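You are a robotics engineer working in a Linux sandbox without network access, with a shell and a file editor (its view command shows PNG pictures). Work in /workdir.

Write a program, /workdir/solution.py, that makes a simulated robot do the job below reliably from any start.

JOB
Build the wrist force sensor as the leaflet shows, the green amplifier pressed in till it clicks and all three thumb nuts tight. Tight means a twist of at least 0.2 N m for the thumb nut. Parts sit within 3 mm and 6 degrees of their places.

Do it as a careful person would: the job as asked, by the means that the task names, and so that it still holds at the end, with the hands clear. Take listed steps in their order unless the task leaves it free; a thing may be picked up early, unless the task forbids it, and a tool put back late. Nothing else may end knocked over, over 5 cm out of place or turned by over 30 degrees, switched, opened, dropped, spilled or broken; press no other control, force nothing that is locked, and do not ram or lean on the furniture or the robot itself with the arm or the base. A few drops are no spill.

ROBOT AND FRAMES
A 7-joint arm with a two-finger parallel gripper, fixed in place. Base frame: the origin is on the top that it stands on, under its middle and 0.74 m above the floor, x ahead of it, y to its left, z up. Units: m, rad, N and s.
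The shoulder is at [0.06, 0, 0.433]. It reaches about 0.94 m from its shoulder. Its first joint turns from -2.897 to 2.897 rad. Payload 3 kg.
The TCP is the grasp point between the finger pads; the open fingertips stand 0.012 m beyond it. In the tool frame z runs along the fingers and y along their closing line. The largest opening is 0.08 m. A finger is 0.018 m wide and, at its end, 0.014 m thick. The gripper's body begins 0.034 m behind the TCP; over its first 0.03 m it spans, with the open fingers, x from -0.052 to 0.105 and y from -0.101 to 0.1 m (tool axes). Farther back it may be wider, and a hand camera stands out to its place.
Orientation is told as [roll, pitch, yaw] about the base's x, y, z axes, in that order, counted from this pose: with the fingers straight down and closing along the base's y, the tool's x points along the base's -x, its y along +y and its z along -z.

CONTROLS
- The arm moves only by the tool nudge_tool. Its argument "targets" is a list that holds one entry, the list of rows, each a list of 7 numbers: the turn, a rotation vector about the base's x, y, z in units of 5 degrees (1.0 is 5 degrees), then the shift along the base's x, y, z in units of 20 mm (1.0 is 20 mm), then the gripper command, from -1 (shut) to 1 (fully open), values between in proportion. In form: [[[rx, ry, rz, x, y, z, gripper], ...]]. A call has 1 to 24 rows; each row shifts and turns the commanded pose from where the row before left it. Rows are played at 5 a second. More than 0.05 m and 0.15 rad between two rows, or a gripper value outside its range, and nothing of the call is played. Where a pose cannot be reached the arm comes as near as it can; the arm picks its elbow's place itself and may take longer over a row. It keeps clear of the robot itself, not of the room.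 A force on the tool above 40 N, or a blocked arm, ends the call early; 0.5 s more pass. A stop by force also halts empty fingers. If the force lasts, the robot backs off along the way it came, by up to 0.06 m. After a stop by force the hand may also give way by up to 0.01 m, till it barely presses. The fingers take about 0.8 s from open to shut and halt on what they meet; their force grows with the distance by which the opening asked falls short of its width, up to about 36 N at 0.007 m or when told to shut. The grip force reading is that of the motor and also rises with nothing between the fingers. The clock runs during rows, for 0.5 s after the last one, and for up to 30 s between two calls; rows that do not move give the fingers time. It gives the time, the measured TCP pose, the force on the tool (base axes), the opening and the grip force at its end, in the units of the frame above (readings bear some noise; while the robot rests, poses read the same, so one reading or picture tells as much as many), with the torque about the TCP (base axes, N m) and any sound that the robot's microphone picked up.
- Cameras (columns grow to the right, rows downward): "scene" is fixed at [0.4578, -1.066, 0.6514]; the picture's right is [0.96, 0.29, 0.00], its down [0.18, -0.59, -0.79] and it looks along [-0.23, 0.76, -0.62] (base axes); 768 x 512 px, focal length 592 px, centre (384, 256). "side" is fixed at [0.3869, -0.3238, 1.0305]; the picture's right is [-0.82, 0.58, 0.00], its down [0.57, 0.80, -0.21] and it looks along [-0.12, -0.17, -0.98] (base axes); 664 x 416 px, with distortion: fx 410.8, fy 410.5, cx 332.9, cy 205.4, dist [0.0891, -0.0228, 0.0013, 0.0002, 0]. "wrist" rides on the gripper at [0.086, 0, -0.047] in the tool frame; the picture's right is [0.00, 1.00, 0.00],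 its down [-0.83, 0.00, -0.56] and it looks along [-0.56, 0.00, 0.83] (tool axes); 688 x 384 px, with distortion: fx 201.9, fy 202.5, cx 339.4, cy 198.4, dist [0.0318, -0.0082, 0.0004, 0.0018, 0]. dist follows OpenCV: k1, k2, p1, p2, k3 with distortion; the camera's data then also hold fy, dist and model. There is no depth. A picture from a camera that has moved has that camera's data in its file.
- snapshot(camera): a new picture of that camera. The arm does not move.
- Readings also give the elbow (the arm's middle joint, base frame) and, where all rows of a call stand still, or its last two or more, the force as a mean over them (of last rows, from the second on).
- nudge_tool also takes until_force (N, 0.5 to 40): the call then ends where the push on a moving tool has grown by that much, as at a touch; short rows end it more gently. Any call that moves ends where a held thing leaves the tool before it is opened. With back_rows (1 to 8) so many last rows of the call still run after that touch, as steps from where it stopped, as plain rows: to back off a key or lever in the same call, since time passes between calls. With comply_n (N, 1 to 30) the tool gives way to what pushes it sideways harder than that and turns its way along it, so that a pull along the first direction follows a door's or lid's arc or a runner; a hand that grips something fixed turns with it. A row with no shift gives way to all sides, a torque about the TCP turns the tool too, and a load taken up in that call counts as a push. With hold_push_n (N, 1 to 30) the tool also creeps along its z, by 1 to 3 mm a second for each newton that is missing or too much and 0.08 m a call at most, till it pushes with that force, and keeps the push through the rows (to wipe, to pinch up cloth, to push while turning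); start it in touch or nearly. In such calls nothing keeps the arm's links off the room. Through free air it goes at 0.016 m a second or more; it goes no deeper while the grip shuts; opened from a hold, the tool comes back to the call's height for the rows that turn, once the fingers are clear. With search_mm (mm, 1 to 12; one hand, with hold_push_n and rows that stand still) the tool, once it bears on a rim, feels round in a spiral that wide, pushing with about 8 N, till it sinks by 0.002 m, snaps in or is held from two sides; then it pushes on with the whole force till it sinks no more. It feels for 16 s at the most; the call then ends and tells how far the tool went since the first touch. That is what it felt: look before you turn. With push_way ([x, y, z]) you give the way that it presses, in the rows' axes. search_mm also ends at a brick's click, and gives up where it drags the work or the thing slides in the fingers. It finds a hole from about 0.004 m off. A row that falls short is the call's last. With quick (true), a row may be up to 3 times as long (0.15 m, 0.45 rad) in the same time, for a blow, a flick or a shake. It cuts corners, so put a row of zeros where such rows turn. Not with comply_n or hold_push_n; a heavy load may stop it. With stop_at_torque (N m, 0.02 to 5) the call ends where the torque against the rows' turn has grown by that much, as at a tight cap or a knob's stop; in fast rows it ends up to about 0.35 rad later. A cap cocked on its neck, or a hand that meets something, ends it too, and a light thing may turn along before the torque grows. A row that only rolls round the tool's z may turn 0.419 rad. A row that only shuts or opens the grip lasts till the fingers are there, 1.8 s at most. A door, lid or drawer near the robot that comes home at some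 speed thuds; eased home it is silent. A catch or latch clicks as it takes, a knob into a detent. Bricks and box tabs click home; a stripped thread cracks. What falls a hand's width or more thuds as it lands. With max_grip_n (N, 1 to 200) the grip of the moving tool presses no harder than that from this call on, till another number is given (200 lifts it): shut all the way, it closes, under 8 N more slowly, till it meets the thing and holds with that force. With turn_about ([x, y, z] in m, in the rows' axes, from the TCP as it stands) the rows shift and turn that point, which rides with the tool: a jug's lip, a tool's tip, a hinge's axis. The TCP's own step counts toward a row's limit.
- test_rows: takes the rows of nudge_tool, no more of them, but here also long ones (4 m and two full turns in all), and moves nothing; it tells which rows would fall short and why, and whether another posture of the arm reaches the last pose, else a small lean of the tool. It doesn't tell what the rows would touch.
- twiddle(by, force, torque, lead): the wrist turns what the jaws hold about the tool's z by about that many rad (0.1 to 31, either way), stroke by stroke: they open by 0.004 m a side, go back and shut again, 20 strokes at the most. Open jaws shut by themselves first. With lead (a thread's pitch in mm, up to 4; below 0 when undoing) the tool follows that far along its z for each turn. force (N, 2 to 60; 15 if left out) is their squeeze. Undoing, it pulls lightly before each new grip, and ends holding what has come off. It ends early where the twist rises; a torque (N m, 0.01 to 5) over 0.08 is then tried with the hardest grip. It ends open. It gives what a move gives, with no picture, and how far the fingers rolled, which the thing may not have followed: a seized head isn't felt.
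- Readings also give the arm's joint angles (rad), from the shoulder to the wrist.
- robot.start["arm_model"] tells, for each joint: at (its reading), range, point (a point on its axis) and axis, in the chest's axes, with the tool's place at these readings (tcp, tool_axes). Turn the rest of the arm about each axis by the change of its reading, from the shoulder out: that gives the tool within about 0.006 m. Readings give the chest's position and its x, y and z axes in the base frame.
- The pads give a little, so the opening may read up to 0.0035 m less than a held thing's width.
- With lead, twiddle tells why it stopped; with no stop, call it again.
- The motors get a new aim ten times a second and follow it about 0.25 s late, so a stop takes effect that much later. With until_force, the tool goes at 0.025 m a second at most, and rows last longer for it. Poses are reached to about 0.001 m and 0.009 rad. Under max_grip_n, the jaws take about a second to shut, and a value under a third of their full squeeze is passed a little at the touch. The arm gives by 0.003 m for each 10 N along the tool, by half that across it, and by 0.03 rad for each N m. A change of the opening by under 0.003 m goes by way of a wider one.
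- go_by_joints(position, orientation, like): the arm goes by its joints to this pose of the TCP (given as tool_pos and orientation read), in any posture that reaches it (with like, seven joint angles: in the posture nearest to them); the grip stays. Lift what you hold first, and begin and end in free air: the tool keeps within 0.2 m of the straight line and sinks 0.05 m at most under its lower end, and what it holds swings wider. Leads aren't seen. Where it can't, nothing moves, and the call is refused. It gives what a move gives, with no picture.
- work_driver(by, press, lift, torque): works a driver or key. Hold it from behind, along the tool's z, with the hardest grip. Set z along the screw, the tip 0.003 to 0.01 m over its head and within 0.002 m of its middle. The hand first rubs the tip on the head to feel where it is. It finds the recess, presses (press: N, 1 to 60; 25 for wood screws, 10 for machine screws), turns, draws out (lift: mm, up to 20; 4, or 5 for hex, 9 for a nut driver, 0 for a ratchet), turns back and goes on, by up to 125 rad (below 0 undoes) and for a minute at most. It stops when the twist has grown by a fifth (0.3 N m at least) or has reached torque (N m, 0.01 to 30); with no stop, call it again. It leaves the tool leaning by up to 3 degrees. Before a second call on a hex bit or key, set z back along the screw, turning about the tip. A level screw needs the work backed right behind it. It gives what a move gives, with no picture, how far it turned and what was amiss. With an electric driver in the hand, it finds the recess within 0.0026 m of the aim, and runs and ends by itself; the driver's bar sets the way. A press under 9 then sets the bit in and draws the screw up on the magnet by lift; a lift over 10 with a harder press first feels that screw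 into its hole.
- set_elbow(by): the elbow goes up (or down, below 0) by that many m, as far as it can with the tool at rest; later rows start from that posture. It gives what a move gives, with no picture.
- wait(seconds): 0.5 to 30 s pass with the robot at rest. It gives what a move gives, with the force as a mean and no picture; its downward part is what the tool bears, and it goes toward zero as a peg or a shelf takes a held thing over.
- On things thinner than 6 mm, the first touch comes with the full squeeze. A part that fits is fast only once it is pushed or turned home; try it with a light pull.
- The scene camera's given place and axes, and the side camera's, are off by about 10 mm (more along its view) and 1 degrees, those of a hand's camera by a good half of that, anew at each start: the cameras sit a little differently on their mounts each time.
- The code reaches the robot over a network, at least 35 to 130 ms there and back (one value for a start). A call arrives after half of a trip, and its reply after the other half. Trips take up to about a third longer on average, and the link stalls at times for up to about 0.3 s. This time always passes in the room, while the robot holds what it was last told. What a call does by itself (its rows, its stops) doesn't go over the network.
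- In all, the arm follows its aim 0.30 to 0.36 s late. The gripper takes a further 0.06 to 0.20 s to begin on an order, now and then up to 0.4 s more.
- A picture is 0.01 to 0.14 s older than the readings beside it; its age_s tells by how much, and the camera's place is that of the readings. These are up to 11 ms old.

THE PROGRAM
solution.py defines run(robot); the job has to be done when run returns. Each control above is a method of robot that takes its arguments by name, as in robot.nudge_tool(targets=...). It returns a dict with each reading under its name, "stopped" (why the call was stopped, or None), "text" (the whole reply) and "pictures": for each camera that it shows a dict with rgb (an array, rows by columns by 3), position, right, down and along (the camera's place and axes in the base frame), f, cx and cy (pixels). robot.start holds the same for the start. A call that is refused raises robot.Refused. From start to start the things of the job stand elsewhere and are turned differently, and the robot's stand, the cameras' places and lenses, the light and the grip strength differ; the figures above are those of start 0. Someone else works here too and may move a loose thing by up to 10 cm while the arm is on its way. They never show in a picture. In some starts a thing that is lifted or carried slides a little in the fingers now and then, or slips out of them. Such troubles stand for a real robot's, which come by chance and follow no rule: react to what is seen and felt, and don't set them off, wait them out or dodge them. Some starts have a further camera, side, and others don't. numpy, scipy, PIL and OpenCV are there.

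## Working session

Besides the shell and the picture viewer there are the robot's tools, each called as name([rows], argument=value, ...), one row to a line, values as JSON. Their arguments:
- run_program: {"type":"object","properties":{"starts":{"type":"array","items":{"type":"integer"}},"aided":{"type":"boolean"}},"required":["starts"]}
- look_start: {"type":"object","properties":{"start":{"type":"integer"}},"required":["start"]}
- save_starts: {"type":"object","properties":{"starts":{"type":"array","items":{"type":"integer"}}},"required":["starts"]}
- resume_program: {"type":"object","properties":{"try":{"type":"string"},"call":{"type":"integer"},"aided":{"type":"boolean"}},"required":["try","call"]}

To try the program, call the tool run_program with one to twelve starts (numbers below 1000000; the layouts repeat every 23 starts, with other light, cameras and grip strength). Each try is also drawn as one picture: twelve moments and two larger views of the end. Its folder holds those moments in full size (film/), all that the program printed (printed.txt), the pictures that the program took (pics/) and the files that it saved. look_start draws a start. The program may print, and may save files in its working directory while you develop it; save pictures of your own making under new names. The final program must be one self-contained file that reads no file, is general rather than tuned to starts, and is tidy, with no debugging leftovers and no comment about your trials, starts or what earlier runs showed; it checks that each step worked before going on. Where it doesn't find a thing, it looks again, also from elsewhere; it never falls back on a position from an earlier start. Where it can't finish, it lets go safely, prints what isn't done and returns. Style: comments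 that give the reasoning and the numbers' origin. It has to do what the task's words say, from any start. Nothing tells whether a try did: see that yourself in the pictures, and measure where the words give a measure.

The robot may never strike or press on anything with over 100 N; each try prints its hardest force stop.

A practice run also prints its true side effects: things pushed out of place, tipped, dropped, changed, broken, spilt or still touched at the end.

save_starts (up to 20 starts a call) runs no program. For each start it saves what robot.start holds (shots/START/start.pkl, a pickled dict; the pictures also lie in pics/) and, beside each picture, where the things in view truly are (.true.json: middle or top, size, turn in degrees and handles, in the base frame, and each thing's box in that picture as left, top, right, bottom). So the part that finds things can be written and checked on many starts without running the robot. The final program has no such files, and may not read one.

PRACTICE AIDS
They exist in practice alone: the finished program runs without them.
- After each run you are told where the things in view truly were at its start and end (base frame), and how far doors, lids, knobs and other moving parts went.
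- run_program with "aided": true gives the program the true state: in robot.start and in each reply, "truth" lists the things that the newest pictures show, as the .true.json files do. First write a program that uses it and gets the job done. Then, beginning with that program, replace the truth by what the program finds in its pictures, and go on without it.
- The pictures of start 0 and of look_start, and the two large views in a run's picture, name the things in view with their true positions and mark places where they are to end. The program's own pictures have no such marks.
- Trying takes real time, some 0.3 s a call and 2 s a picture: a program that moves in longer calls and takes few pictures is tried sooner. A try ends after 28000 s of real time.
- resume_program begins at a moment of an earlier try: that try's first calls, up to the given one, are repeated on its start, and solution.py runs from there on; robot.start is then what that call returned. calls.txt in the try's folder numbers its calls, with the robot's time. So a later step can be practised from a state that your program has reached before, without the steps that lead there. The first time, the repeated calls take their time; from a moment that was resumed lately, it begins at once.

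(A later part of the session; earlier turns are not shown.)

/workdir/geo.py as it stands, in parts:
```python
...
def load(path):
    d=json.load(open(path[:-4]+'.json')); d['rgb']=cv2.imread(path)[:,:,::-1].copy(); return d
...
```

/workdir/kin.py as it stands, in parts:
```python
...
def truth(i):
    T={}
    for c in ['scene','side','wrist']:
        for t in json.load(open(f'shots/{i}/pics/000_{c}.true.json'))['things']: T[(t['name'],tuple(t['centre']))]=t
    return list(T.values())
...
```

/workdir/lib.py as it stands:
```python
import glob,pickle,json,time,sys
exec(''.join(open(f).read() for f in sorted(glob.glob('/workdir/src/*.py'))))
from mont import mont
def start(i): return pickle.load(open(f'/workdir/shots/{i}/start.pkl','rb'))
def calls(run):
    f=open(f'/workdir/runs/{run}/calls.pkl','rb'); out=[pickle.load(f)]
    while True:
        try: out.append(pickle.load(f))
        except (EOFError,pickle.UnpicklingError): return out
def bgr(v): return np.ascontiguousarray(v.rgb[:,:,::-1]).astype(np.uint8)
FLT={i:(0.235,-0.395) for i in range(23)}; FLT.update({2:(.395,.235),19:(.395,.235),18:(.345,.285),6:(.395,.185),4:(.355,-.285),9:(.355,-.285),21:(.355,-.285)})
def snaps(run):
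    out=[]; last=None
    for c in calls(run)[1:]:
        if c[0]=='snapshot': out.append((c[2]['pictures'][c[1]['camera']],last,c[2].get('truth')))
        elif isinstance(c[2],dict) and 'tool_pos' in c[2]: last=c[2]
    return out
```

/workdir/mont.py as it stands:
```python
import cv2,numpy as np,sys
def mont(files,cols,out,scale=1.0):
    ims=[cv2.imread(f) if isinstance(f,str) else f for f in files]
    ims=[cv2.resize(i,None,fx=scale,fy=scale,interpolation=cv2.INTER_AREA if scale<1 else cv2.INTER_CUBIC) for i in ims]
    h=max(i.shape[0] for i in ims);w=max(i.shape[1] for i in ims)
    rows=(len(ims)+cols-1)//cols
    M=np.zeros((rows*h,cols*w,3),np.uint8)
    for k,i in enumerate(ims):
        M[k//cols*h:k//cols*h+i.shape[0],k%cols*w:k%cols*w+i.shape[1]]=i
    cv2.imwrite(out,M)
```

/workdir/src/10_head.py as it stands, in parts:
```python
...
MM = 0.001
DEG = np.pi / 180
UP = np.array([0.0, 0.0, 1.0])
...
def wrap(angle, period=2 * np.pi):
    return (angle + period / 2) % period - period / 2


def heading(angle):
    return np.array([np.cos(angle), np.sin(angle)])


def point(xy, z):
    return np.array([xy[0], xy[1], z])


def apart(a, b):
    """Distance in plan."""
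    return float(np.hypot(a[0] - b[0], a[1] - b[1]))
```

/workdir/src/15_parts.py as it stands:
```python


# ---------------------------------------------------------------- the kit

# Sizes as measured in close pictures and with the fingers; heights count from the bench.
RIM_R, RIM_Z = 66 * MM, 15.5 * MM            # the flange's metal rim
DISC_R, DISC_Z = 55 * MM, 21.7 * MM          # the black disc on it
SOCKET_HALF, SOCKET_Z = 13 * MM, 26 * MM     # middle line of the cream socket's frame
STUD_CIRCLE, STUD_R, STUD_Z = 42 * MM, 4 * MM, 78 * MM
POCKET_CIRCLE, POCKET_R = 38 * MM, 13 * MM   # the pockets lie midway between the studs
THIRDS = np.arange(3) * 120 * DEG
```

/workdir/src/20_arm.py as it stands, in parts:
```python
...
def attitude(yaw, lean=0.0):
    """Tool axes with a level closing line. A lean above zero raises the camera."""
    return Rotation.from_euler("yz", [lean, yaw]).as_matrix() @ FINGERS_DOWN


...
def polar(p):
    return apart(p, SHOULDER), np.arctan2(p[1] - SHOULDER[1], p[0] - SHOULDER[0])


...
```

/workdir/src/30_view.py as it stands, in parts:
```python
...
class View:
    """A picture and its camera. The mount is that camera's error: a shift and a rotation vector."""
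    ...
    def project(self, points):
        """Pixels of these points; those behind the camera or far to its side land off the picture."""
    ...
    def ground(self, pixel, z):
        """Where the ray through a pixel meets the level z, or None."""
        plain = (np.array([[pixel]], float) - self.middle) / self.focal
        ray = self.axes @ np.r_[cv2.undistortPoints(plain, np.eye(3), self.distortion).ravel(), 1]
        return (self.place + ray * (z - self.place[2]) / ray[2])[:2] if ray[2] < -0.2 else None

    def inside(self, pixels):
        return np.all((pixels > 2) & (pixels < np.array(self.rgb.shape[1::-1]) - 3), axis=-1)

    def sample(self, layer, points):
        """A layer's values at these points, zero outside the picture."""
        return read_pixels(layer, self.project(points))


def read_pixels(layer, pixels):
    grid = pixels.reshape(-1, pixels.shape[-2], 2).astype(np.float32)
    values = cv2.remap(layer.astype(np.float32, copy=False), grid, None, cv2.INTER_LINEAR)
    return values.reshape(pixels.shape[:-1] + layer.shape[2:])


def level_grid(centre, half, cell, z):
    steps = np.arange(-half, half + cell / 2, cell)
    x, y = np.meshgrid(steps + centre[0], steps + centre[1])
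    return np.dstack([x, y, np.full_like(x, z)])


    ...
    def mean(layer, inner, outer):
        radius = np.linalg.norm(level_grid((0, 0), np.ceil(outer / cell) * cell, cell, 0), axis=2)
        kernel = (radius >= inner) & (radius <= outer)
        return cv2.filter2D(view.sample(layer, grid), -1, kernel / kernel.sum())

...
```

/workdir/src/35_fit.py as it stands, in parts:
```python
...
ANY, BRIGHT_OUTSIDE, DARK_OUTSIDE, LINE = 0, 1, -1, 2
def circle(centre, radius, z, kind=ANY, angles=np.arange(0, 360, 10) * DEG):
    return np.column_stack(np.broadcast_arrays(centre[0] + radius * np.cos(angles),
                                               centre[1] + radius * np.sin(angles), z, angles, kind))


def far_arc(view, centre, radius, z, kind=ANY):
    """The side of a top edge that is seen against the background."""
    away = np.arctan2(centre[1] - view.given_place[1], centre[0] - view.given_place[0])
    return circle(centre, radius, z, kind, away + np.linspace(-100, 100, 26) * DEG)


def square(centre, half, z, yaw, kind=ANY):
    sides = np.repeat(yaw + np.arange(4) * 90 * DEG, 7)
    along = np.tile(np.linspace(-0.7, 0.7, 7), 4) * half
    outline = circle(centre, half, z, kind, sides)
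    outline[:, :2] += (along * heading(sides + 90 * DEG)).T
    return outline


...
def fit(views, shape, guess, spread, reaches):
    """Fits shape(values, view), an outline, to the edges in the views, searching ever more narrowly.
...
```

View /workdir/v/a.png

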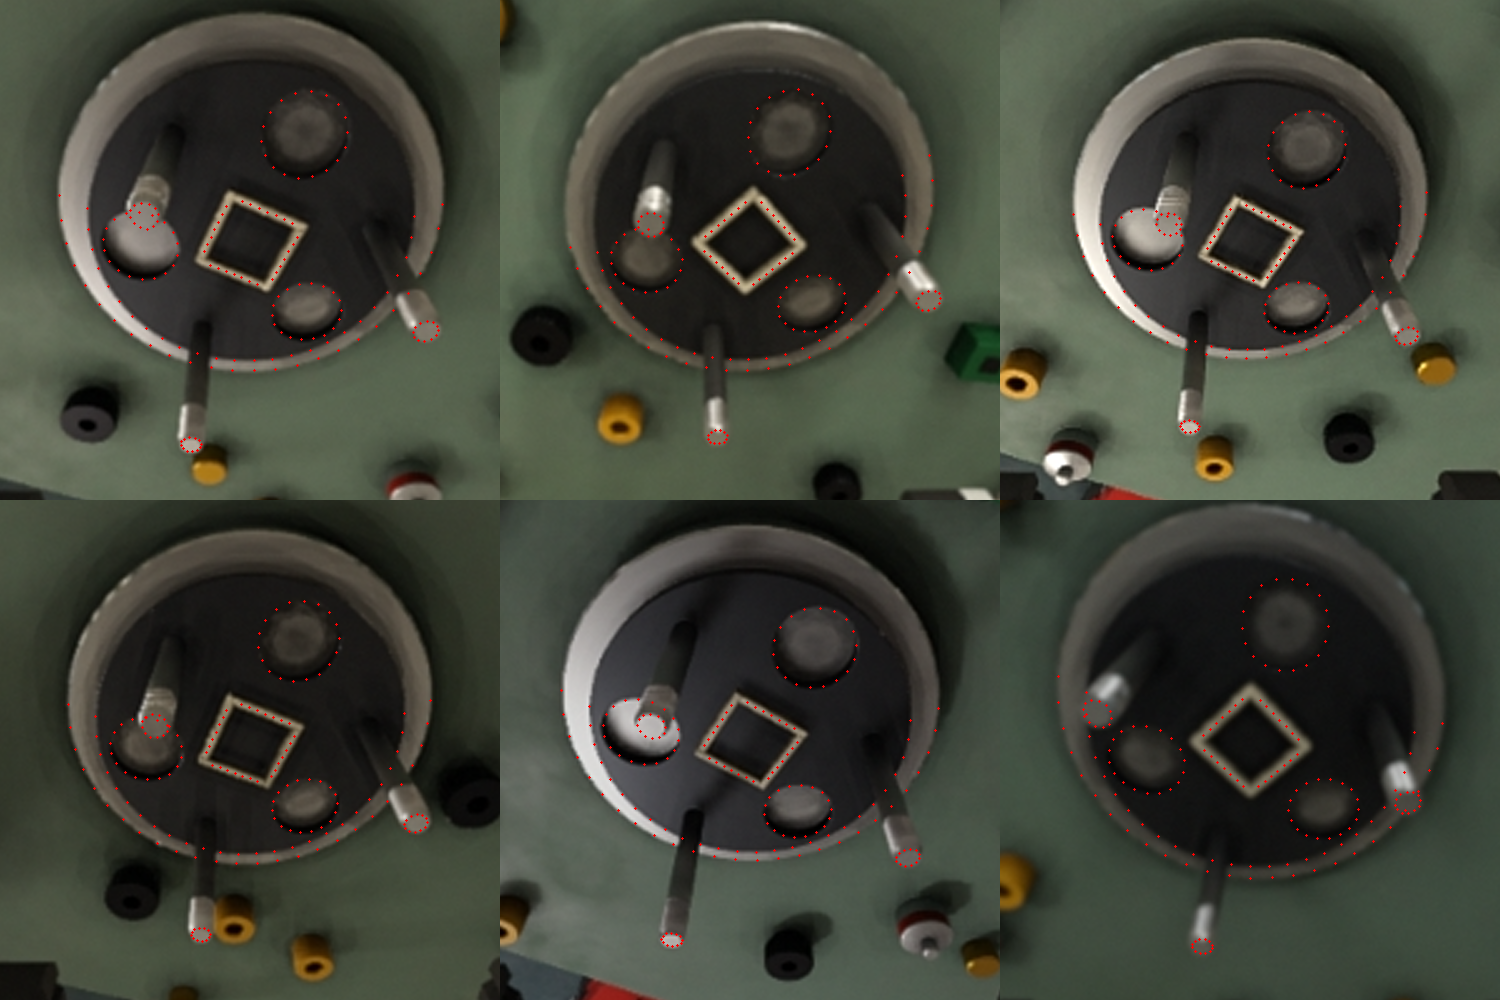

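```bash
cd /workdir; sed -i '/print(share)/d' src/35_fit.py; cat >> src/15_parts.py <<'E'


@dataclass(frozen=True)
class Kind:
    name: str
    count: int
    radius: float    # of the body
    height: float    # of the body, without a pin or boss
    width: float     # where the fingers take it
    grip: float      # height of the fingertips over its foot
    seat: float      # height of its foot in the finished sensor


# In the leaflet's order. Each grip is as low as it can be with the hand's body, which begins 46 mm
# behind the fingertips, still above the studs when the part is seated. So a cell goes by its pin.
AMPLIFIER = Kind("amplifier", 1, 12.5 * MM, 16 * MM, 21 * MM, 8 * MM, 22 * MM)
CELL = Kind("load cell", 3, 12.5 * MM, 15.5 * MM, 8 * MM, 18 * MM, 16 * MM)
CAP = Kind("load cap", 3, 9 * MM, 11.5 * MM, 18 * MM, 3 * MM, 34 * MM)
RING = Kind("housing ring", 1, 60.3 * MM, 30 * MM, 4.3 * MM, 20 * MM, 16 * MM)
PLATE = Kind("tool plate", 1, 60.5 * MM, 7 * MM, 29.4 * MM, 10 * MM, 46 * MM)
BUSH = Kind("preload bush", 3, 10 * MM, 14.7 * MM, 20 * MM, 4 * MM, 53 * MM)
NUT = Kind("thumb nut", 3, 12.7 * MM, 16 * MM, 26 * MM, 4 * MM, 68 * MM)
KINDS = (AMPLIFIER, CELL, CAP, RING, PLATE, BUSH, NUT)
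RING_WALL = 58.1 * MM              # radius of the middle of the ring's wall
BOSS_Z, PIN_Z = 21 * MM, 25 * MM   # the tops of the plate's boss and of a cell's pin
BORE_R = 4.8 * MM                  # the holes in the plate and the bushes


@dataclass(eq=False)
class Part:
    """A loose part as last seen. The detail is how large it showed, in pixels to the metre."""
    kind: Kind
    xy: np.ndarray
    detail: float = 0.0
    yaw: float = 0.0
E
cat > src/40_find.py <<'E'


# ---------------------------------------------------------------- finding the parts

def silhouette(view, xy, radius, height):
    edges = np.concatenate([circle(xy, radius, z)[::2, :3] for z in (0, height)])
    return cv2.convexHull(view.project(edges).astype(np.float32))


def centroid(polygon):
    moments = cv2.moments(polygon)
    return np.array([moments["m10"], moments["m01"]]) / max(moments["m00"], 1e-9)


def colour_masks(view):
    """The pixels of each colour of part. The limits lie midway between that colour and the bench's."""
    black = (view.bright < -1.0) & (view.green < 0.05) | (view.bright < -0.5) & (view.green < -0.06)
    return {(AMPLIFIER,): (view.green > 0.17) & (view.warm < 0.1),
            (CELL, PLATE): (view.green < -0.07) & ((view.bright > -0.5) | (view.warm > 0.3)),
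            (CAP, BUSH): (view.warm > 0.6) & (view.green > -0.15),
            (RING,): view.warm < -0.5,
            (NUT,): black & (abs(view.warm) < 0.25)}


def match_blob(view, mask, blob, kind):
    """The part of this kind whose silhouette the blob is, or None."""
    pixel = centroid(blob)
    xy = seen = view.ground(pixel, kind.height / 2)
    for _ in range(2):   # perspective shifts a large silhouette's centroid off its middle
        if xy is None or polar(xy)[0] > 0.9:
            return None
        shape = silhouette(view, xy, kind.radius, kind.height)
        back = view.ground(centroid(shape), kind.height / 2)
        xy = None if back is None else xy + seen - back
    common = cv2.intersectConvexConvex(shape, blob)[0]
    if xy is None or common < 0.55 * (cv2.contourArea(shape) + cv2.contourArea(blob) - common):
        return None
    rim = shape[:, 0] - pixel
    size = np.linalg.norm(rim, axis=1, keepdims=True)
    top = circle(xy, RING_WALL if kind is RING else 0.7 * kind.radius, kind.height)[:, :3]
    # Pictures on the leaflet have the same colours, but no bench round them.
    if read_pixels(view.bench, pixel + rim * (1.2 + 3 / size)).mean() < 0.55 or view.sample(mask, top).mean() < 0.5:
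        return None
    if kind in (CAP, BUSH):   # both are yellow, but only a bush has a hole on top
        hole = view.sample(view.bright, circle(xy, 2 * MM, kind.height)[:, :3]).min()
        if (hole < np.median(view.sample(view.bright, top)) - 0.3) != (kind is BUSH):
            return None
    return Part(kind, xy, size.min() / kind.radius)


def find_parts(view, hidden):
    """The loose parts that stand wholly in view, outside the hidden pixels."""
    parts = []
    for kinds, mask in colour_masks(view).items():
        mask = cv2.morphologyEx((mask & ~hidden).astype(np.uint8), cv2.MORPH_CLOSE, np.ones((3, 3)))
        for contour in cv2.findContours(mask, cv2.RETR_LIST, cv2.CHAIN_APPROX_NONE)[0]:
            if cv2.contourArea(contour, oriented=True) < -8 and view.inside(contour[:, 0]).all():
                corners = contour + np.array([[-0.4, 0], [0.4, 0], [0, -0.4], [0, 0.4]])   # pixels have a width
                blob = cv2.convexHull(corners.reshape(-1, 2).astype(np.float32))
                parts += filter(None, (match_blob(view, mask.astype(np.float32), blob, kind) for kind in kinds))
    return parts


def outline_of(kind, view, xy, yaw, swell, foot=0.0):
    """The edges that show well in any light. Blur makes a thing look larger or smaller by the swell."""
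    top = foot + kind.height
    if kind is AMPLIFIER:   # its top, and the chip on it
        return np.concatenate([square(xy, 9.9 * MM + swell, top, yaw), square(xy, 4.6 * MM, top, yaw, BRIGHT_OUTSIDE)])
    if kind is CELL:
        return circle(xy, kind.radius + swell, top)
    outline = [far_arc(view, xy, kind.radius + swell, top)]
    if kind is BUSH:
        outline.append(circle(xy, BORE_R, top, BRIGHT_OUTSIDE)[::2])
    if kind is RING:
        inner = far_arc(view, xy, 2 * RING_WALL - kind.radius - swell, top)
        outline.append(circle(xy, 2 * RING_WALL - kind.radius - swell, top, ANY, inner[:, 3] + np.pi))
    if kind is PLATE:
        outline += [circle(xy + STUD_CIRCLE * heading(yaw + turn), BORE_R, top, BRIGHT_OUTSIDE)[::3] for turn in THIRDS]
        outline.append(circle(xy, 3.7 * MM, foot + BOSS_Z, BRIGHT_OUTSIDE)[::3])
    return np.concatenate(outline)


def measure(view, part):
    """Sets the part's place and yaw from its edges in a close view. Tells whether it is there."""
    kind, xy = part.kind, part.xy

    def likeness(yaw):
        if kind is AMPLIFIER:   # a square reaches farthest at its corners
            return view.sample(view.green, circle(xy, 11.5 * MM, kind.height, ANY, yaw + np.arange(45, 360, 90) * DEG)[:, :3]).sum()
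        holes = [circle(xy + STUD_CIRCLE * heading(yaw + turn), 3 * MM, kind.height) for turn in THIRDS]
        return -view.sample(view.bright, np.concatenate(holes)[:, :3]).sum()

    yaw = max(np.arange(0, 120, 2) * DEG, key=likeness) if kind in (AMPLIFIER, PLATE) else 0.0
    values, share = fit([view], lambda v, view: outline_of(kind, view, v[:2], v[2], v[3]),
                        [*xy, yaw, 0], [5 * MM, 5 * MM, 0.3, 0.3 * MM], (5, 3, 2))
    part.dev = values[3], share
    if share < 0.55:
        return False
    part.xy, part.yaw = values[:2], values[2]
    return True
E
cat > t10.py <<'E'
from lib import *
from kin import truth
C=pickle.load(open('cal.pkl','rb'))
NM={'amplifier module':'amplifier'}
err={}
for s in C:
    T=[t for t in truth(s) if NM.get(t['name'],t['name']) in [k.name for k in KINDS]]; cnt=np.zeros(len(T),int); msg=[]
    for i,(p,r,TT) in enumerate(snaps(f'012_start{s}')):
        v=View(p,C[s][2]); hid=np.zeros(v.bench.shape,np.uint8)
        cv2.fillConvexPoly(hid,silhouette(v,C[s][0],0.056,0.084).astype(np.int32),1); cv2.fillConvexPoly(hid,silhouette(v,C[s][0],0.068,0.016).astype(np.int32),1)
        hid[int(v.project(point(r['tool_pos'],r['tool_pos'][2]-0.016))[1]):]=1
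        t0=time.time(); F=find_parts(v,hid>0); dt=time.time()-t0
        for f in F:
            k=min(range(len(T)),key=lambda k:apart(T[k]['centre'],f.xy)); d=apart(T[k]['centre'],f.xy)
            if d>0.008 or NM.get(T[k]['name'],T[k]['name'])!=f.kind.name: msg.append('v%d %s/%s@%d d%d'%(i,f.kind.name[-4:],T[k]['name'][-4:],d*1000,f.detail))
            elif i<4: cnt[k]+=1
        if i>=8:
            t=min(T,key=lambda t:apart(t['centre'],r['tool_pos'])-(0.058 if 'ring' in t['name'] else 0)); kind=[k for k in KINDS if k.name==NM.get(t['name'],t['name'])][0]
            f=[f for f in F if apart(f.xy,t['centre'])<0.01]
            q=f[0] if f else Part(kind,np.array(t['centre'][:2])+0.0015); x0=q.xy.copy(); ok=measure(v,q)
            y=r['orientation'][2]; R=np.array([heading(y),heading(y+np.pi/2)]); off=C[s][0]-FLT[s]
            e=R@(q.xy-t['centre'][:2]-off)*1000
            err.setdefault(kind.name,[]).append('%s%+.1f,%+.1f(%+.1f) sw%+.2f q%.2f'%('' if f else '*',*e,(R@(x0-q.xy))[0]*1000,q.dev[0]*1000,q.dev[1])+(' y%+.1f'%np.degrees(wrap(q.yaw-t['yaw']*DEG+np.pi/2,np.pi/2 if kind is AMPLIFIER else 2*np.pi/3)) if kind in(AMPLIFIER,PLATE) else ''))
    print(s,' '.join('%s%d'%(t['name'].split()[-1][:2],c) for t,c in zip(T,cnt)),msg,round(dt,2))
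for k,e in err.items(): print(k,*e,sep=' | ')
E
python t10.py
```

```text
1 ce3 ca3 bu3 ce4 ca3 bu3 ce3 ca2 bu2 ri3 pl2 mo3 nu3 nu4 nu3 ['v0 cell/ring@252 d675', 'v0  nut/ring@232 d676', 'v8 cell/cell@13 d1443', 'v10 cell/cell@12 d1278', 'v13  cap/bush@1 d1102'] 0.02
4 ce3 ca4 bu4 ce2 ca3 bu3 ce3 ca4 bu4 ri3 pl3 mo4 nu4 nu3 nu3 ['v3 cell/ring@280 d493', 'v3  nut/ring@259 d498', 'v5  cap/bush@3 d846', 'v11 bush/ cap@0 d1311'] 0.01
6 ce3 ca2 bu3 ce3 ca4 bu2 ce2 ca4 bu4 ri3 pl2 mo3 nu4 nu4 nu4 ['v0 cell/ring@247 d617', 'v1  nut/bush@75 d654', 'v4  cap/bush@6 d822', 'v5 cell/cell@8 d889', 'v7 late/late@8 d528', 'v9 late/late@10 d657', 'v10 cell/cell@10 d1522', 'v14 bush/ cap@1 d1444'] 0.03
14 ce3 ca3 bu4 ce2 ca3 bu3 ce3 ca2 bu2 ri3 pl2 mo3 nu4 nu4 nu2 ['v0 cell/ring@288 d662', 'v0  nut/ring@255 d670', 'v4  cap/bush@4 d877', 'v9 late/late@213 d815'] 0.02
19 ce4 ca0 bu3 ce3 ca3 bu2 ce3 ca0 bu3 ri3 pl2 mo4 nu3 nu0 nu3 ['v2  cap/ cap@8 d449', 'v2  nut/ nut@9 d507', 'v3  cap/ cap@8 d535', 'v3  nut/ nut@9 d530', 'v4 cell/cell@12 d1010', 'v4 cell/cell@9 d1007', 'v4 bush/ cap@4 d983', 'v6  nut/ nut@8 d1430', 'v7 late/late@12 d600'] 0.03
21 ce3 ca3 bu3 ce3 ca3 bu4 ce3 ca4 bu4 ri3 pl2 mo1 nu3 nu3 nu3 ['v0 cell/ring@159 d457', 'v2 fier/dule@8 d483', 'v3 cell/ring@283 d518', 'v5 cell/cell@12 d940', 'v6  cap/bush@12 d823', 'v7 late/late@8 d575', 'v12 bush/ cap@1 d1374'] 0.0
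load cell | -0.1,-0.5(+2.7) sw+0.12 q1.00 | +1.2,-0.1(+2.7) sw+0.28 q1.00 | +0.7,-0.5(+2.0) sw+0.18 q1.00 | +0.4,-0.2(+2.3) sw+0.30 q1.00 | +0.5,+0.5(+2.4) sw+0.05 q1.00 | +0.2,+0.2(+1.6) sw+0.40 q0.94
tool plate | -0.5,+0.3(-0.3) sw+0.32 q0.96 y-0.7 | +0.1,+0.3(+0.5) sw+0.29 q1.00 y-0.1 | -0.5,-0.5(+0.1) sw+0.39 q0.97 y-0.3 | +0.1,-0.2(-0.4) sw+0.48 q0.97 y+1.5
housing ring | -1.7,+0.3(-0.4) sw-0.10 q0.96 | -0.9,-0.2(-0.5) sw-0.08 q0.94 | -0.0,-0.1(+0.5) sw-0.04 q0.82 | -0.3,-0.2(+0.1) sw-0.09 q0.90 | +1.4,+0.0(-0.2) sw-0.22 q0.96 | +1.0,-0.0(-0.5) sw-0.15 q0.87
load cap | -0.3,-0.5(+0.8) sw-0.37 q1.00 | -0.2,+0.6(+0.4) sw-0.60 q1.00 | +0.2,-0.0(+0.4) sw-0.65 q1.00 | +0.1,+0.0(+0.7) sw-0.48 q1.00 | +0.2,+0.1(+0.2) sw-0.97 q1.00 | -0.9,+0.5(+1.2) sw-0.39 q1.00
thumb nut | -0.8,-0.2(+1.0) sw-0.48 q1.00 | -0.4,+0.4(+1.1) sw-0.57 q1.00 | +0.2,+0.4(-0.9) sw+0.05 q1.00 | *-0.4,-0.2(-1.4) sw-0.24 q0.84 | +0.1,-0.3(-2.5) sw-0.14 q1.00 | -0.6,-0.5(+1.5) sw-0.48 q1.00
amplifier | -0.2,+0.4(-0.4) sw-0.14 q0.88 y+0.3 | +0.7,-0.4(-0.5) sw+0.00 q0.82 y+0.7 | +0.1,-0.5(-0.3) sw+0.13 q0.88 y+1.4 | +0.7,-0.2(-0.3) sw+0.06 q0.82 y+0.5 | +0.0,+0.2(-0.1) sw+0.20 q1.00 y+1.0 | -0.1,+0.4(-0.5) sw+0.21 q0.70 y+2.3
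preload bush | -0.1,+0.3(+0.4) sw-0.16 q0.84 | +0.6,-0.3(+0.5) sw-0.18 q0.84 | +0.0,-0.6(+0.5) sw-0.27 q0.91 | -1.0,-0.0(+1.0) sw+0.11 q1.00 | +0.7,+0.2(+0.1) sw-0.37 q1.00 | +0.7,-0.2(+0.6) sw-0.21 q0.86
```

```bash
cd /workdir; python - <<'E'
import re
s=open('src/15_parts.py').read()
s=s.replace('Kind("load cell", 3, 12.5 * MM, 15.5 * MM','Kind("load cell", 3, 12.7 * MM, 16 * MM').replace('Kind("load cap", 3, 9 * MM','Kind("load cap", 3, 8.5 * MM').replace('60.5 * MM, 7','60.8 * MM, 7').replace('Kind("thumb nut", 3, 12.7','Kind("thumb nut", 3, 12.4').replace('3, 10 * MM, 14.7','3, 9.8 * MM, 14.7')
open('src/15_parts.py','w').write(s)
s=open('src/40_find.py').read()
s=s.replace('''def silhouette(view, xy, radius, height):
    edges = np.concatenate([circle(xy, radius, z)[::2, :3] for z in (0, height)])
''','''def silhouette(view, xy, *rings):
    """The picture's outline of a round thing, given as (radius, z) rings."""
    edges = np.concatenate([circle(xy, *ring)[::2, :3] for ring in rings])
''')
s=s.replace('''    pixel = centroid(blob)
    xy =''','''    rings = [(kind.radius, 0), (kind.radius, kind.height)]
    if kind is CELL:   # its foot is lost in the shade, and its pin stands out
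        rings = [(kind.radius, 7 * MM), rings[1], (2.5 * MM, PIN_Z)]
    pixel = centroid(blob)
    xy =''')
s=s.replace("shape = silhouette(view, xy, kind.radius, kind.height)","shape = silhouette(view, xy, *rings)")
s=s.replace('''    if kind in (CAP, BUSH):   # both are yellow, but only a bush has a hole on top
        hole = view.sample(view.bright, circle(xy, 2 * MM, kind.height)[:, :3]).min()
        if (hole < np.median(view.sample(view.bright, top)) - 0.3) != (kind is BUSH):
            return None
    return Part(kind, xy, size.min() / kind.radius)''','''    hole = view.sample(view.bright, circle(xy, 2 * MM, kind.height)[:, :3]).min() - np.median(view.sample(view.bright, top))
    p = Part(kind, xy, size.min() / kind.radius)
    p.dev=(hole, common/(cv2.contourArea(shape) + cv2.contourArea(blob) - common), read_pixels(view.bench, pixel + rim * (1.2 + 3 / size)).mean(), view.sample(mask, top).mean())
    return p''')
s=s.replace('''    parts = []
    for kinds, mask in colour_masks(view).items():''','''    parts = []
    border = cv2.dilate(hidden.astype(np.uint8), np.ones((3, 3)))
    for kinds, mask in colour_masks(view).items():''')
s=s.replace('''            if cv2.contourArea(contour, oriented=True) < -8 and view.inside(contour[:, 0]).all():''','''            whole = view.inside(contour[:, 0]).all() and not border[contour[:, 0, 1], contour[:, 0, 0]].any()
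            if whole and cv2.contourArea(contour, oriented=True) < -8:''')
open('src/40_find.py','w').write(s)
E
cat > t11.py <<'E'
from lib import *
from kin import truth
import matplotlib; matplotlib.use('Agg'); import matplotlib.pyplot as plt
C=pickle.load(open('cal.pkl','rb'))
NM={'amplifier module':'amplifier'}
R=[]
for s in C:
    T=[t for t in truth(s) if NM.get(t['name'],t['name']) in [k.name for k in KINDS]]
    for i,(p,r,TT) in enumerate(snaps(f'012_start{s}')):
        v=View(p,C[s][2]); hid=np.zeros(v.bench.shape,np.uint8)
        cv2.fillConvexPoly(hid,silhouette(v,C[s][0],(0.068,0),(0.068,0.016),(0.056,0.084)).astype(np.int32),1)
        hid[int(v.project(point(r['tool_pos'],r['tool_pos'][2]-0.016))[1]):]=1
        for f in find_parts(v,hid>0):
            t=min(T,key=lambda t:apart(t['centre'],f.xy)); d=apart(t['centre'],f.xy)
            R.append((f.kind.name,NM.get(t['name'],t['name']),d,f.detail,*f.dev))
fig,ax=plt.subplots(2,4,figsize=(17,8)); ax=ax.ravel()
for a,k in zip(ax,(AMPLIFIER,CELL,CAP,BUSH,NUT,PLATE)):
    for r in R:
        if r[0]==k.name: a.plot(r[3],r[5],'.',color='r' if r[2]>0.02 else 'g' if r[1]==r[0] and r[2]<0.006 else 'b' if r[1]==r[0] else 'y')
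    a.set_title(k.name+' iou')
for a,k in zip(ax[6:],(CAP,BUSH)):
    for r in R:
        if r[0]==k.name: a.plot(r[3],r[4],'.',color='g' if r[1]=='load cap' else 'r')
plt.tight_layout(); plt.savefig('v/a.png',dpi=85)
print([np.round(r[2:],2).tolist() for r in R if r[2]>0.02])
E
python t11.py
```

```text
Traceback (most recent call last):
  File "/workdir/t11.py", line 3, in <module>
    import matplotlib; matplotlib.use('Agg'); import matplotlib.pyplot as plt
    ^^^^^^^^^^^^^^^^^
ModuleNotFoundError: No module named 'matplotlib'
```

View /workdir/v/a.png

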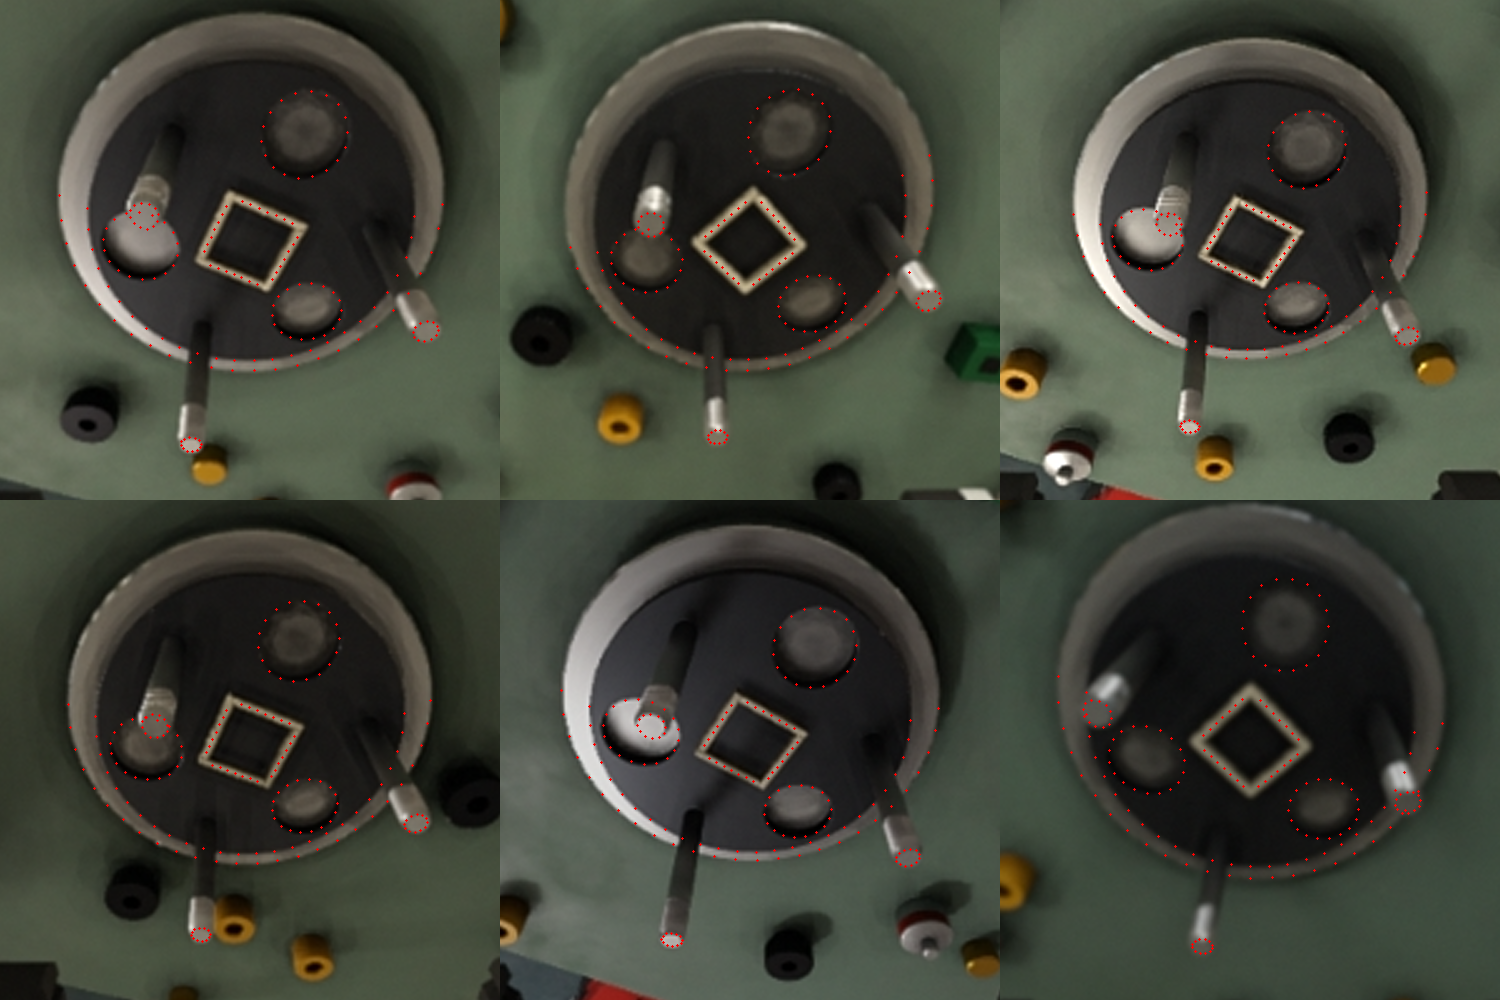

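```bash
cd /workdir; python - <<'E'
s=open('t11.py').read()
s=s.replace("import matplotlib; matplotlib.use('Agg'); import matplotlib.pyplot as plt\n","")
s=s[:s.index('fig,ax')]+'''
B=[(0,500),(500,700),(700,1000),(1000,3000)]
pc=lambda x:str(np.round(np.percentile(x,[0,10,50,90,100]),2).tolist()) if len(x) else '-'
for k in KINDS: print(k.name,'iou',*[pc([r[5] for r in R if r[0]==r[1]==k.name and r[2]<0.02 and a<r[3]<b]) for a,b in B],'err',pc([r[2]*1000 for r in R if r[0]==r[1]==k.name and r[2]<0.02]))
for k in (CAP,BUSH): print(k.name,'hole',*[pc([r[4] for r in R if r[0]==r[1]==k.name and r[2]<0.02 and a<r[3]<b]) for a,b in B])
print([(r[0],np.round(r[2:],2).tolist()) for r in R if r[2]>0.02])
'''
open('t11.py','w').write(s)
E
python t11.py
```

```text
amplifier iou [0.8, 0.8, 0.82, 0.88, 0.89] [0.84, 0.86, 0.88, 0.9, 0.9] [0.84, 0.86, 0.87, 0.9, 0.9] [0.65, 0.84, 0.86, 0.9, 0.9] err [0.21, 0.54, 1.17, 3.45, 8.08]
load cell iou [0.75, 0.78, 0.85, 0.92, 0.94] [0.81, 0.83, 0.89, 0.91, 0.92] [0.82, 0.87, 0.9, 0.92, 0.93] [0.77, 0.91, 0.94, 0.96, 0.96] err [0.28, 0.74, 2.23, 4.14, 5.69]
load cap iou [0.71, 0.77, 0.88, 0.92, 0.92] [0.84, 0.85, 0.9, 0.92, 0.94] [0.84, 0.86, 0.91, 0.94, 0.94] [0.71, 0.9, 0.93, 0.95, 0.96] err [0.21, 0.93, 2.03, 4.23, 8.77]
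housing ring iou [0.96, 0.96, 0.97, 0.98, 0.98] [0.96, 0.97, 0.97, 0.98, 0.98] [0.97, 0.97, 0.97, 0.98, 0.98] [0.95, 0.95, 0.96, 0.96, 0.96] err [0.08, 0.95, 2.16, 4.64, 4.89]
tool plate iou [0.95, 0.96, 0.96, 0.97, 0.97] [0.97, 0.97, 0.97, 0.97, 0.97] - [0.95, 0.95, 0.95, 0.97, 0.98] err [0.61, 0.67, 2.56, 5.38, 7.03]
preload bush iou [0.79, 0.8, 0.82, 0.87, 0.89] [0.74, 0.78, 0.84, 0.92, 0.95] [0.72, 0.75, 0.83, 0.88, 0.93] [0.82, 0.87, 0.91, 0.96, 0.97] err [0.15, 0.51, 1.85, 4.21, 6.49]
thumb nut iou [0.61, 0.62, 0.69, 0.81, 0.83] [0.72, 0.75, 0.83, 0.88, 0.93] [0.76, 0.83, 0.89, 0.94, 0.96] [0.58, 0.84, 0.89, 0.92, 0.96] err [0.24, 0.92, 2.04, 5.15, 9.44]
load cap hole [-0.32, -0.23, -0.13, -0.04, 0.03] [-0.25, -0.21, -0.14, -0.03, 0.06] [-0.19, -0.13, -0.1, -0.07, 0.03] [-0.16, -0.09, -0.04, -0.02, 0.12]
preload bush hole [-1.22, -1.11, -0.69, -0.61, -0.59] [-1.84, -1.48, -1.13, -0.83, -0.68] [-2.35, -2.2, -1.68, -1.54, -1.35] [-2.62, -2.43, -2.05, -1.5, -0.99]
[('load cell', [0.27, 418.71, -0.25, 0.73, 0.83, 0.7]), ('thumb nut', [0.26, 501.17, 0.1, 0.61, 0.72, 0.62]), ('load cell', [0.24, 523.79, -0.17, 0.72, 0.78, 0.64]), ('thumb nut', [0.08, 656.16, -0.01, 0.62, 0.6, 0.62]), ('thumb nut', [0.26, 670.59, -0.36, 0.78, 0.68, 0.75]), ('load cell', [0.28, 453.78, -0.12, 0.66, 0.88, 0.84])]
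```

```bash
cd /workdir; python - <<'E'
s=open('src/40_find.py').read()
a=s.index("    hole = view.sample(view.bright, circle(xy, 2"); b=s.index("def find_parts")
s=s[:a]+'''    if kind in (CAP, BUSH):   # both are yellow, but only a bush has a dark hole on top
        hole = view.sample(view.bright, circle(xy, 2 * MM, kind.height)[:, :3]).min()
        if (hole < np.median(view.sample(view.bright, top)) - 0.45) != (kind is BUSH):
            return None
    return Part(kind, xy, size.min() / kind.radius)


'''+s[b:]
s=s.replace("common < 0.55 *","common < 0.65 *").replace("view.sample(mask, top).mean() < 0.5","view.sample(mask, top).mean() < 0.8")
s=s.replace("top = circle(xy, RING_WALL if kind is RING else 0.7 * kind.radius, kind.height)[:, :3]","top = top_face(kind, xy)")
s=s.replace('''def centroid(polygon):''','''def top_face(kind, xy):
    """Points on a part's top that show its colour."""
    return circle(xy, {RING: RING_WALL, PLATE: 28 * MM}.get(kind, 0.7 * kind.radius), kind.height)[:, :3]


def centroid(polygon):''')
s=s.replace("    part.dev = values[3], share\n","")
open('src/40_find.py','w').write(s)
E
cat > src/50_bench.py <<'E'


# ---------------------------------------------------------------- what stands where

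STAND = np.array([[-0.2, -0.135, 0.07], [0.147, 0.2, 0.1]])   # corners of the plate that carries the robot
KEEP_OFF = 15 * MM     # the arm's controller holds the gripper's body this far from that plate
MAP_CELL, MAP_HALF = 8 * MM, 0.64


def block(*corners):
    """Points about 8 mm apart on the edges of a hand's piece, from its (x, y, z) corners in mm."""
    return np.concatenate([np.linspace(a, b, int(np.linalg.norm(np.subtract(a, b)) / 8) + 2)
                           for a, b in zip(corners, corners[1:] + corners[:1])]) * MM


def slab(x0, x1, half, z):
    return block((x0, -half, z), (x1, -half, z), (x1, half, z), (x0, half, z))


# The hand in the tool's axes, from the robot's data and from pictures of it.
HAND_BODY = np.concatenate([slab(-15, 15, 101, -34), slab(-5, 5, 101, -34), slab(-19, 19, 101, -50),
                            slab(-25, 25, 101, -72), slab(-30, 30, 101, -92), slab(-52, -34, 17, -43),
                            slab(-52, -34, 17, -64), slab(-52, -34, 17, -85), slab(-55, 55, 60, -130)])
HAND_CAMERA = np.concatenate([block((72, y, -47), (90, y, -37), (105, y, -55), (85, y, -75), (40, y, -100))
                              for y in (-14, 0, 14)])


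def finger_points(opening):
    """The fingers are 14 mm thick at their ends and 26 mm at the hand."""
    gap = opening / MM / 2
    finger = np.concatenate([block((-9, gap, z), (9, gap, z), (9, gap + thick, z), (-9, gap + thick, z))
                             for z, thick in ((12, 14), (2, 15), (-10, 19), (-22, 24))])
    return np.concatenate([finger, finger * (1, -1, 1)])


def stand_distance(points):
    return np.linalg.norm(np.maximum(np.maximum(STAND[0] - points, points - STAND[1]), 0), axis=1)


class Bench:
    """The flange, the loose parts, and a map of how high anything else on the bench may be."""

    def __init__(self, centre, yaw):
        self.centre, self.yaw = centre, yaw
        self.parts = []
        self.grid = level_grid(centre, MAP_HALF, MAP_CELL, 0)
        self.bare = np.zeros(self.grid.shape[:2], bool)
        self.heights = np.full(self.grid.shape[:2], 0.3, np.float32)
        self.clutter = self.heights

    def stud(self, index):
        return self.centre + STUD_CIRCLE * heading(self.yaw + THIRDS[index])

    def pocket(self, index):
        return self.centre + POCKET_CIRCLE * heading(self.yaw + THIRDS[index] + 60 * DEG)

    def hidden(self, view):
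        """The pixels of the hand, and those of the sensor as it will be when it is built."""
        hidden = np.zeros(view.bench.shape, np.uint8)
        hidden[int(view.finger_row):] = 1
        shape = silhouette(view, self.centre, (RIM_R, 0), (RIM_R, RIM_Z), (DISC_R, NUT.seat + NUT.height))
        return cv2.fillConvexPoly(hidden, shape.astype(np.int32), 1) > 0

    def notice(self, view):
        """Brings the list of parts up to date with this view. Gives the parts that it shows."""
        hidden = self.hidden(view)
        seen = find_parts(view, hidden)
        bare = cv2.erode((view.bench & ~hidden).astype(np.uint8), np.ones((3, 3)))
        self.parts = [part for part in self.parts if view.sample(bare, top_face(part.kind, part.xy)).mean() < 0.8]
        for new in seen:
            # No two parts stand within 20 mm of each other, and some kinds come only once.
            same = [old for old in self.parts if apart(old.xy, new.xy) < 0.02 and old.kind is not RING is not new.kind
                    or old.kind is new.kind and old.kind.count == 1]
            if all(new.detail > 0.8 * old.detail or apart(old.xy, new.xy) > 0.02 for old in same):
                self.parts = [part for part in self.parts if part not in same] + [new]
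        return seen

    def map_clutter(self, views):
        """Wherever a ray runs on to the bench or the floor, nothing stands as high as that ray."""
        for view in views:
            shown = np.arange(len(view.bench))[:, None] < view.finger_row
            floor = (view.warm < -0.2) | (view.bright < -0.6)
            free = (view.bench | (cv2.morphologyEx(floor.astype(np.uint8), cv2.MORPH_OPEN, np.ones((3, 3))) > 0)) & shown
            self.bare |= view.sample(view.bench & shown, self.grid) > 0.9
            for z in (0.0, 0.03, 0.05, 0.07, 0.1, 0.14, 0.2):
                self.heights[(view.sample(free, self.grid + z * UP) > 0.5) & (self.heights > z)] = z
        clutter = self.heights.copy()
        for xy in [self.centre] + [part.xy for part in self.parts if part.kind in (RING, PLATE)]:
            clutter[np.linalg.norm(self.grid[..., :2] - xy, axis=2) < RIM_R + 10 * MM] = 0
        # Small parts are accounted for one by one; dark pictures on the leaflet are no holes in it.
        clutter = cv2.morphologyEx(clutter, cv2.MORPH_OPEN, np.ones((4, 4)))
        clutter = cv2.morphologyEx(clutter, cv2.MORPH_CLOSE, np.ones((7, 7)))
        self.clutter = cv2.GaussianBlur(cv2.dilate(clutter, np.ones((3, 3))), (0, 0), 1)

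    def on_map(self, layer, points):
        return read_pixels(layer, (points[..., :2] - self.grid[0, 0, :2]) / MAP_CELL)

    def intrusion(self, points):
        """The share of these points that lie where something unknown may stand."""
        return np.clip((self.on_map(self.clutter, points) - points[:, 2]) / 0.02, 0, 1).mean()

    def clearance(self, points, skip=None):
        """The least distance from these points to the flange and to the loose parts."""
        shapes = [(self.centre, 0, RIM_R, RIM_Z), (self.centre, 0, RING.radius, PLATE.seat + PLATE.height),
                  (self.centre, 0, STUD_CIRCLE + NUT.radius, NUT.seat + NUT.height)]
        for part in self.parts:
            if part is not skip and apart(part.xy, points[0]) < 0.3:
                kind = part.kind
                outer = 15.6 * MM if kind is AMPLIFIER else kind.radius   # to the corners of its foot
                shapes.append((part.xy, 2 * RING_WALL - outer if kind is RING else 0, outer, kind.height))
                if kind in (CELL, PLATE):
                    shapes.append((part.xy, 0, kind.width / 2, PIN_Z if kind is CELL else BOSS_Z))
        least = 1.0
        for xy, inner, outer, top in shapes:
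            radius = np.hypot(*(points[:, :2] - xy).T)
            aside = np.maximum(radius - outer, inner - radius)
            least = min(least, np.hypot(aside.clip(0), (points[:, 2] - top).clip(0)).min())
        return least
E
cat > t10.py <<'E'
from lib import *
from kin import truth
C=pickle.load(open('cal.pkl','rb'))
NM={'amplifier module':'amplifier'}
ims=[]; BB={}
for s in C:
    T=[t for t in truth(s) if NM.get(t['name'],t['name']) in [k.name for k in KINDS]]
    B=Bench(*C[s][:2]); V=[]
    for i,(p,r,TT) in enumerate(snaps(f'012_start{s}')[:8]):
        v=View(p,C[s][2]); v.finger_row=v.project(np.array(r['tool_pos'])+attitude(r['orientation'][2])@[0.011,0,0.014])[1]; V.append(v); B.notice(v)
    t0=time.time(); B.map_clutter(V); dt=time.time()-t0
    print(s,len(B.parts),[(p.kind.name[-4:],int(1000*min(apart(t['centre'],p.xy) for t in T if NM.get(t['name'],t['name'])==p.kind.name))) for p in B.parts],round(dt,2),int(v.finger_row))
    im=cv2.applyColorMap((B.clutter/0.3*255).astype(np.uint8),cv2.COLORMAP_JET); im[B.bare&(B.clutter<0.005)]=(60,90,60)
    im=cv2.resize(im,None,fx=3,fy=3,interpolation=cv2.INTER_NEAREST)
    f=lambda p:tuple(((np.array(p[:2])-B.grid[0,0,:2])/MAP_CELL*3+1).astype(int).tolist())
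    for p in B.parts: cv2.circle(im,f(p.xy),int(p.kind.radius/MAP_CELL*3),(255,255,255),1)
    cv2.rectangle(im,f(STAND[0]),f(STAND[1]),(255,255,255),1); cv2.circle(im,f(B.centre),25,(0,0,0),2)
    ims.append(im[::-1])
mont(ims,3,'v/a.png')
E
python t10.py
```

```text
1 15 [('late', 3), ('ring', 3), ('bush', 6), (' cap', 5), (' cap', 2), (' nut', 2), ('bush', 4), ('cell', 2), ('cell', 3), ('bush', 4), ('fier', 3), ('cell', 2), (' cap', 3), (' nut', 3), (' nut', 4)] 0.23 264
4 15 [('ring', 1), ('cell', 3), ('late', 2), ('bush', 1), ('cell', 1), ('bush', 1), (' cap', 1), (' cap', 1), (' nut', 1), ('fier', 0), ('cell', 2), (' cap', 2), ('bush', 0), (' nut', 1), (' nut', 1)] 0.24 255
6 15 [('cell', 2), ('late', 2), ('ring', 1), ('cell', 0), (' cap', 2), ('bush', 1), ('fier', 0), ('cell', 1), ('bush', 0), (' cap', 1), (' nut', 1), (' nut', 2), (' cap', 1), ('bush', 1), (' nut', 2)] 0.22 262
14 15 [('late', 3), (' cap', 2), ('ring', 1), ('cell', 1), ('bush', 0), (' nut', 0), ('fier', 1), (' cap', 1), ('cell', 0), (' cap', 1), ('bush', 0), ('bush', 1), ('cell', 0), (' nut', 0), (' nut', 1)] 0.21 252
19 14 [('late', 4), ('bush', 3), ('ring', 4), (' cap', 8), (' nut', 9), ('cell', 5), (' cap', 5), (' nut', 4), (' nut', 4), ('bush', 4), ('fier', 1), ('cell', 2), ('cell', 2), ('bush', 3)] 0.22 263
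21 16 [('late', 7), ('cell', 1), ('cell', 4), ('ring', 4), ('fier', 8), ('cell', 540), ('cell', 3), (' cap', 2), ('bush', 3), (' cap', 3), (' nut', 4), (' cap', 3), ('bush', 3), ('bush', 2), (' nut', 5), (' nut', 1)] 0.19 253
```

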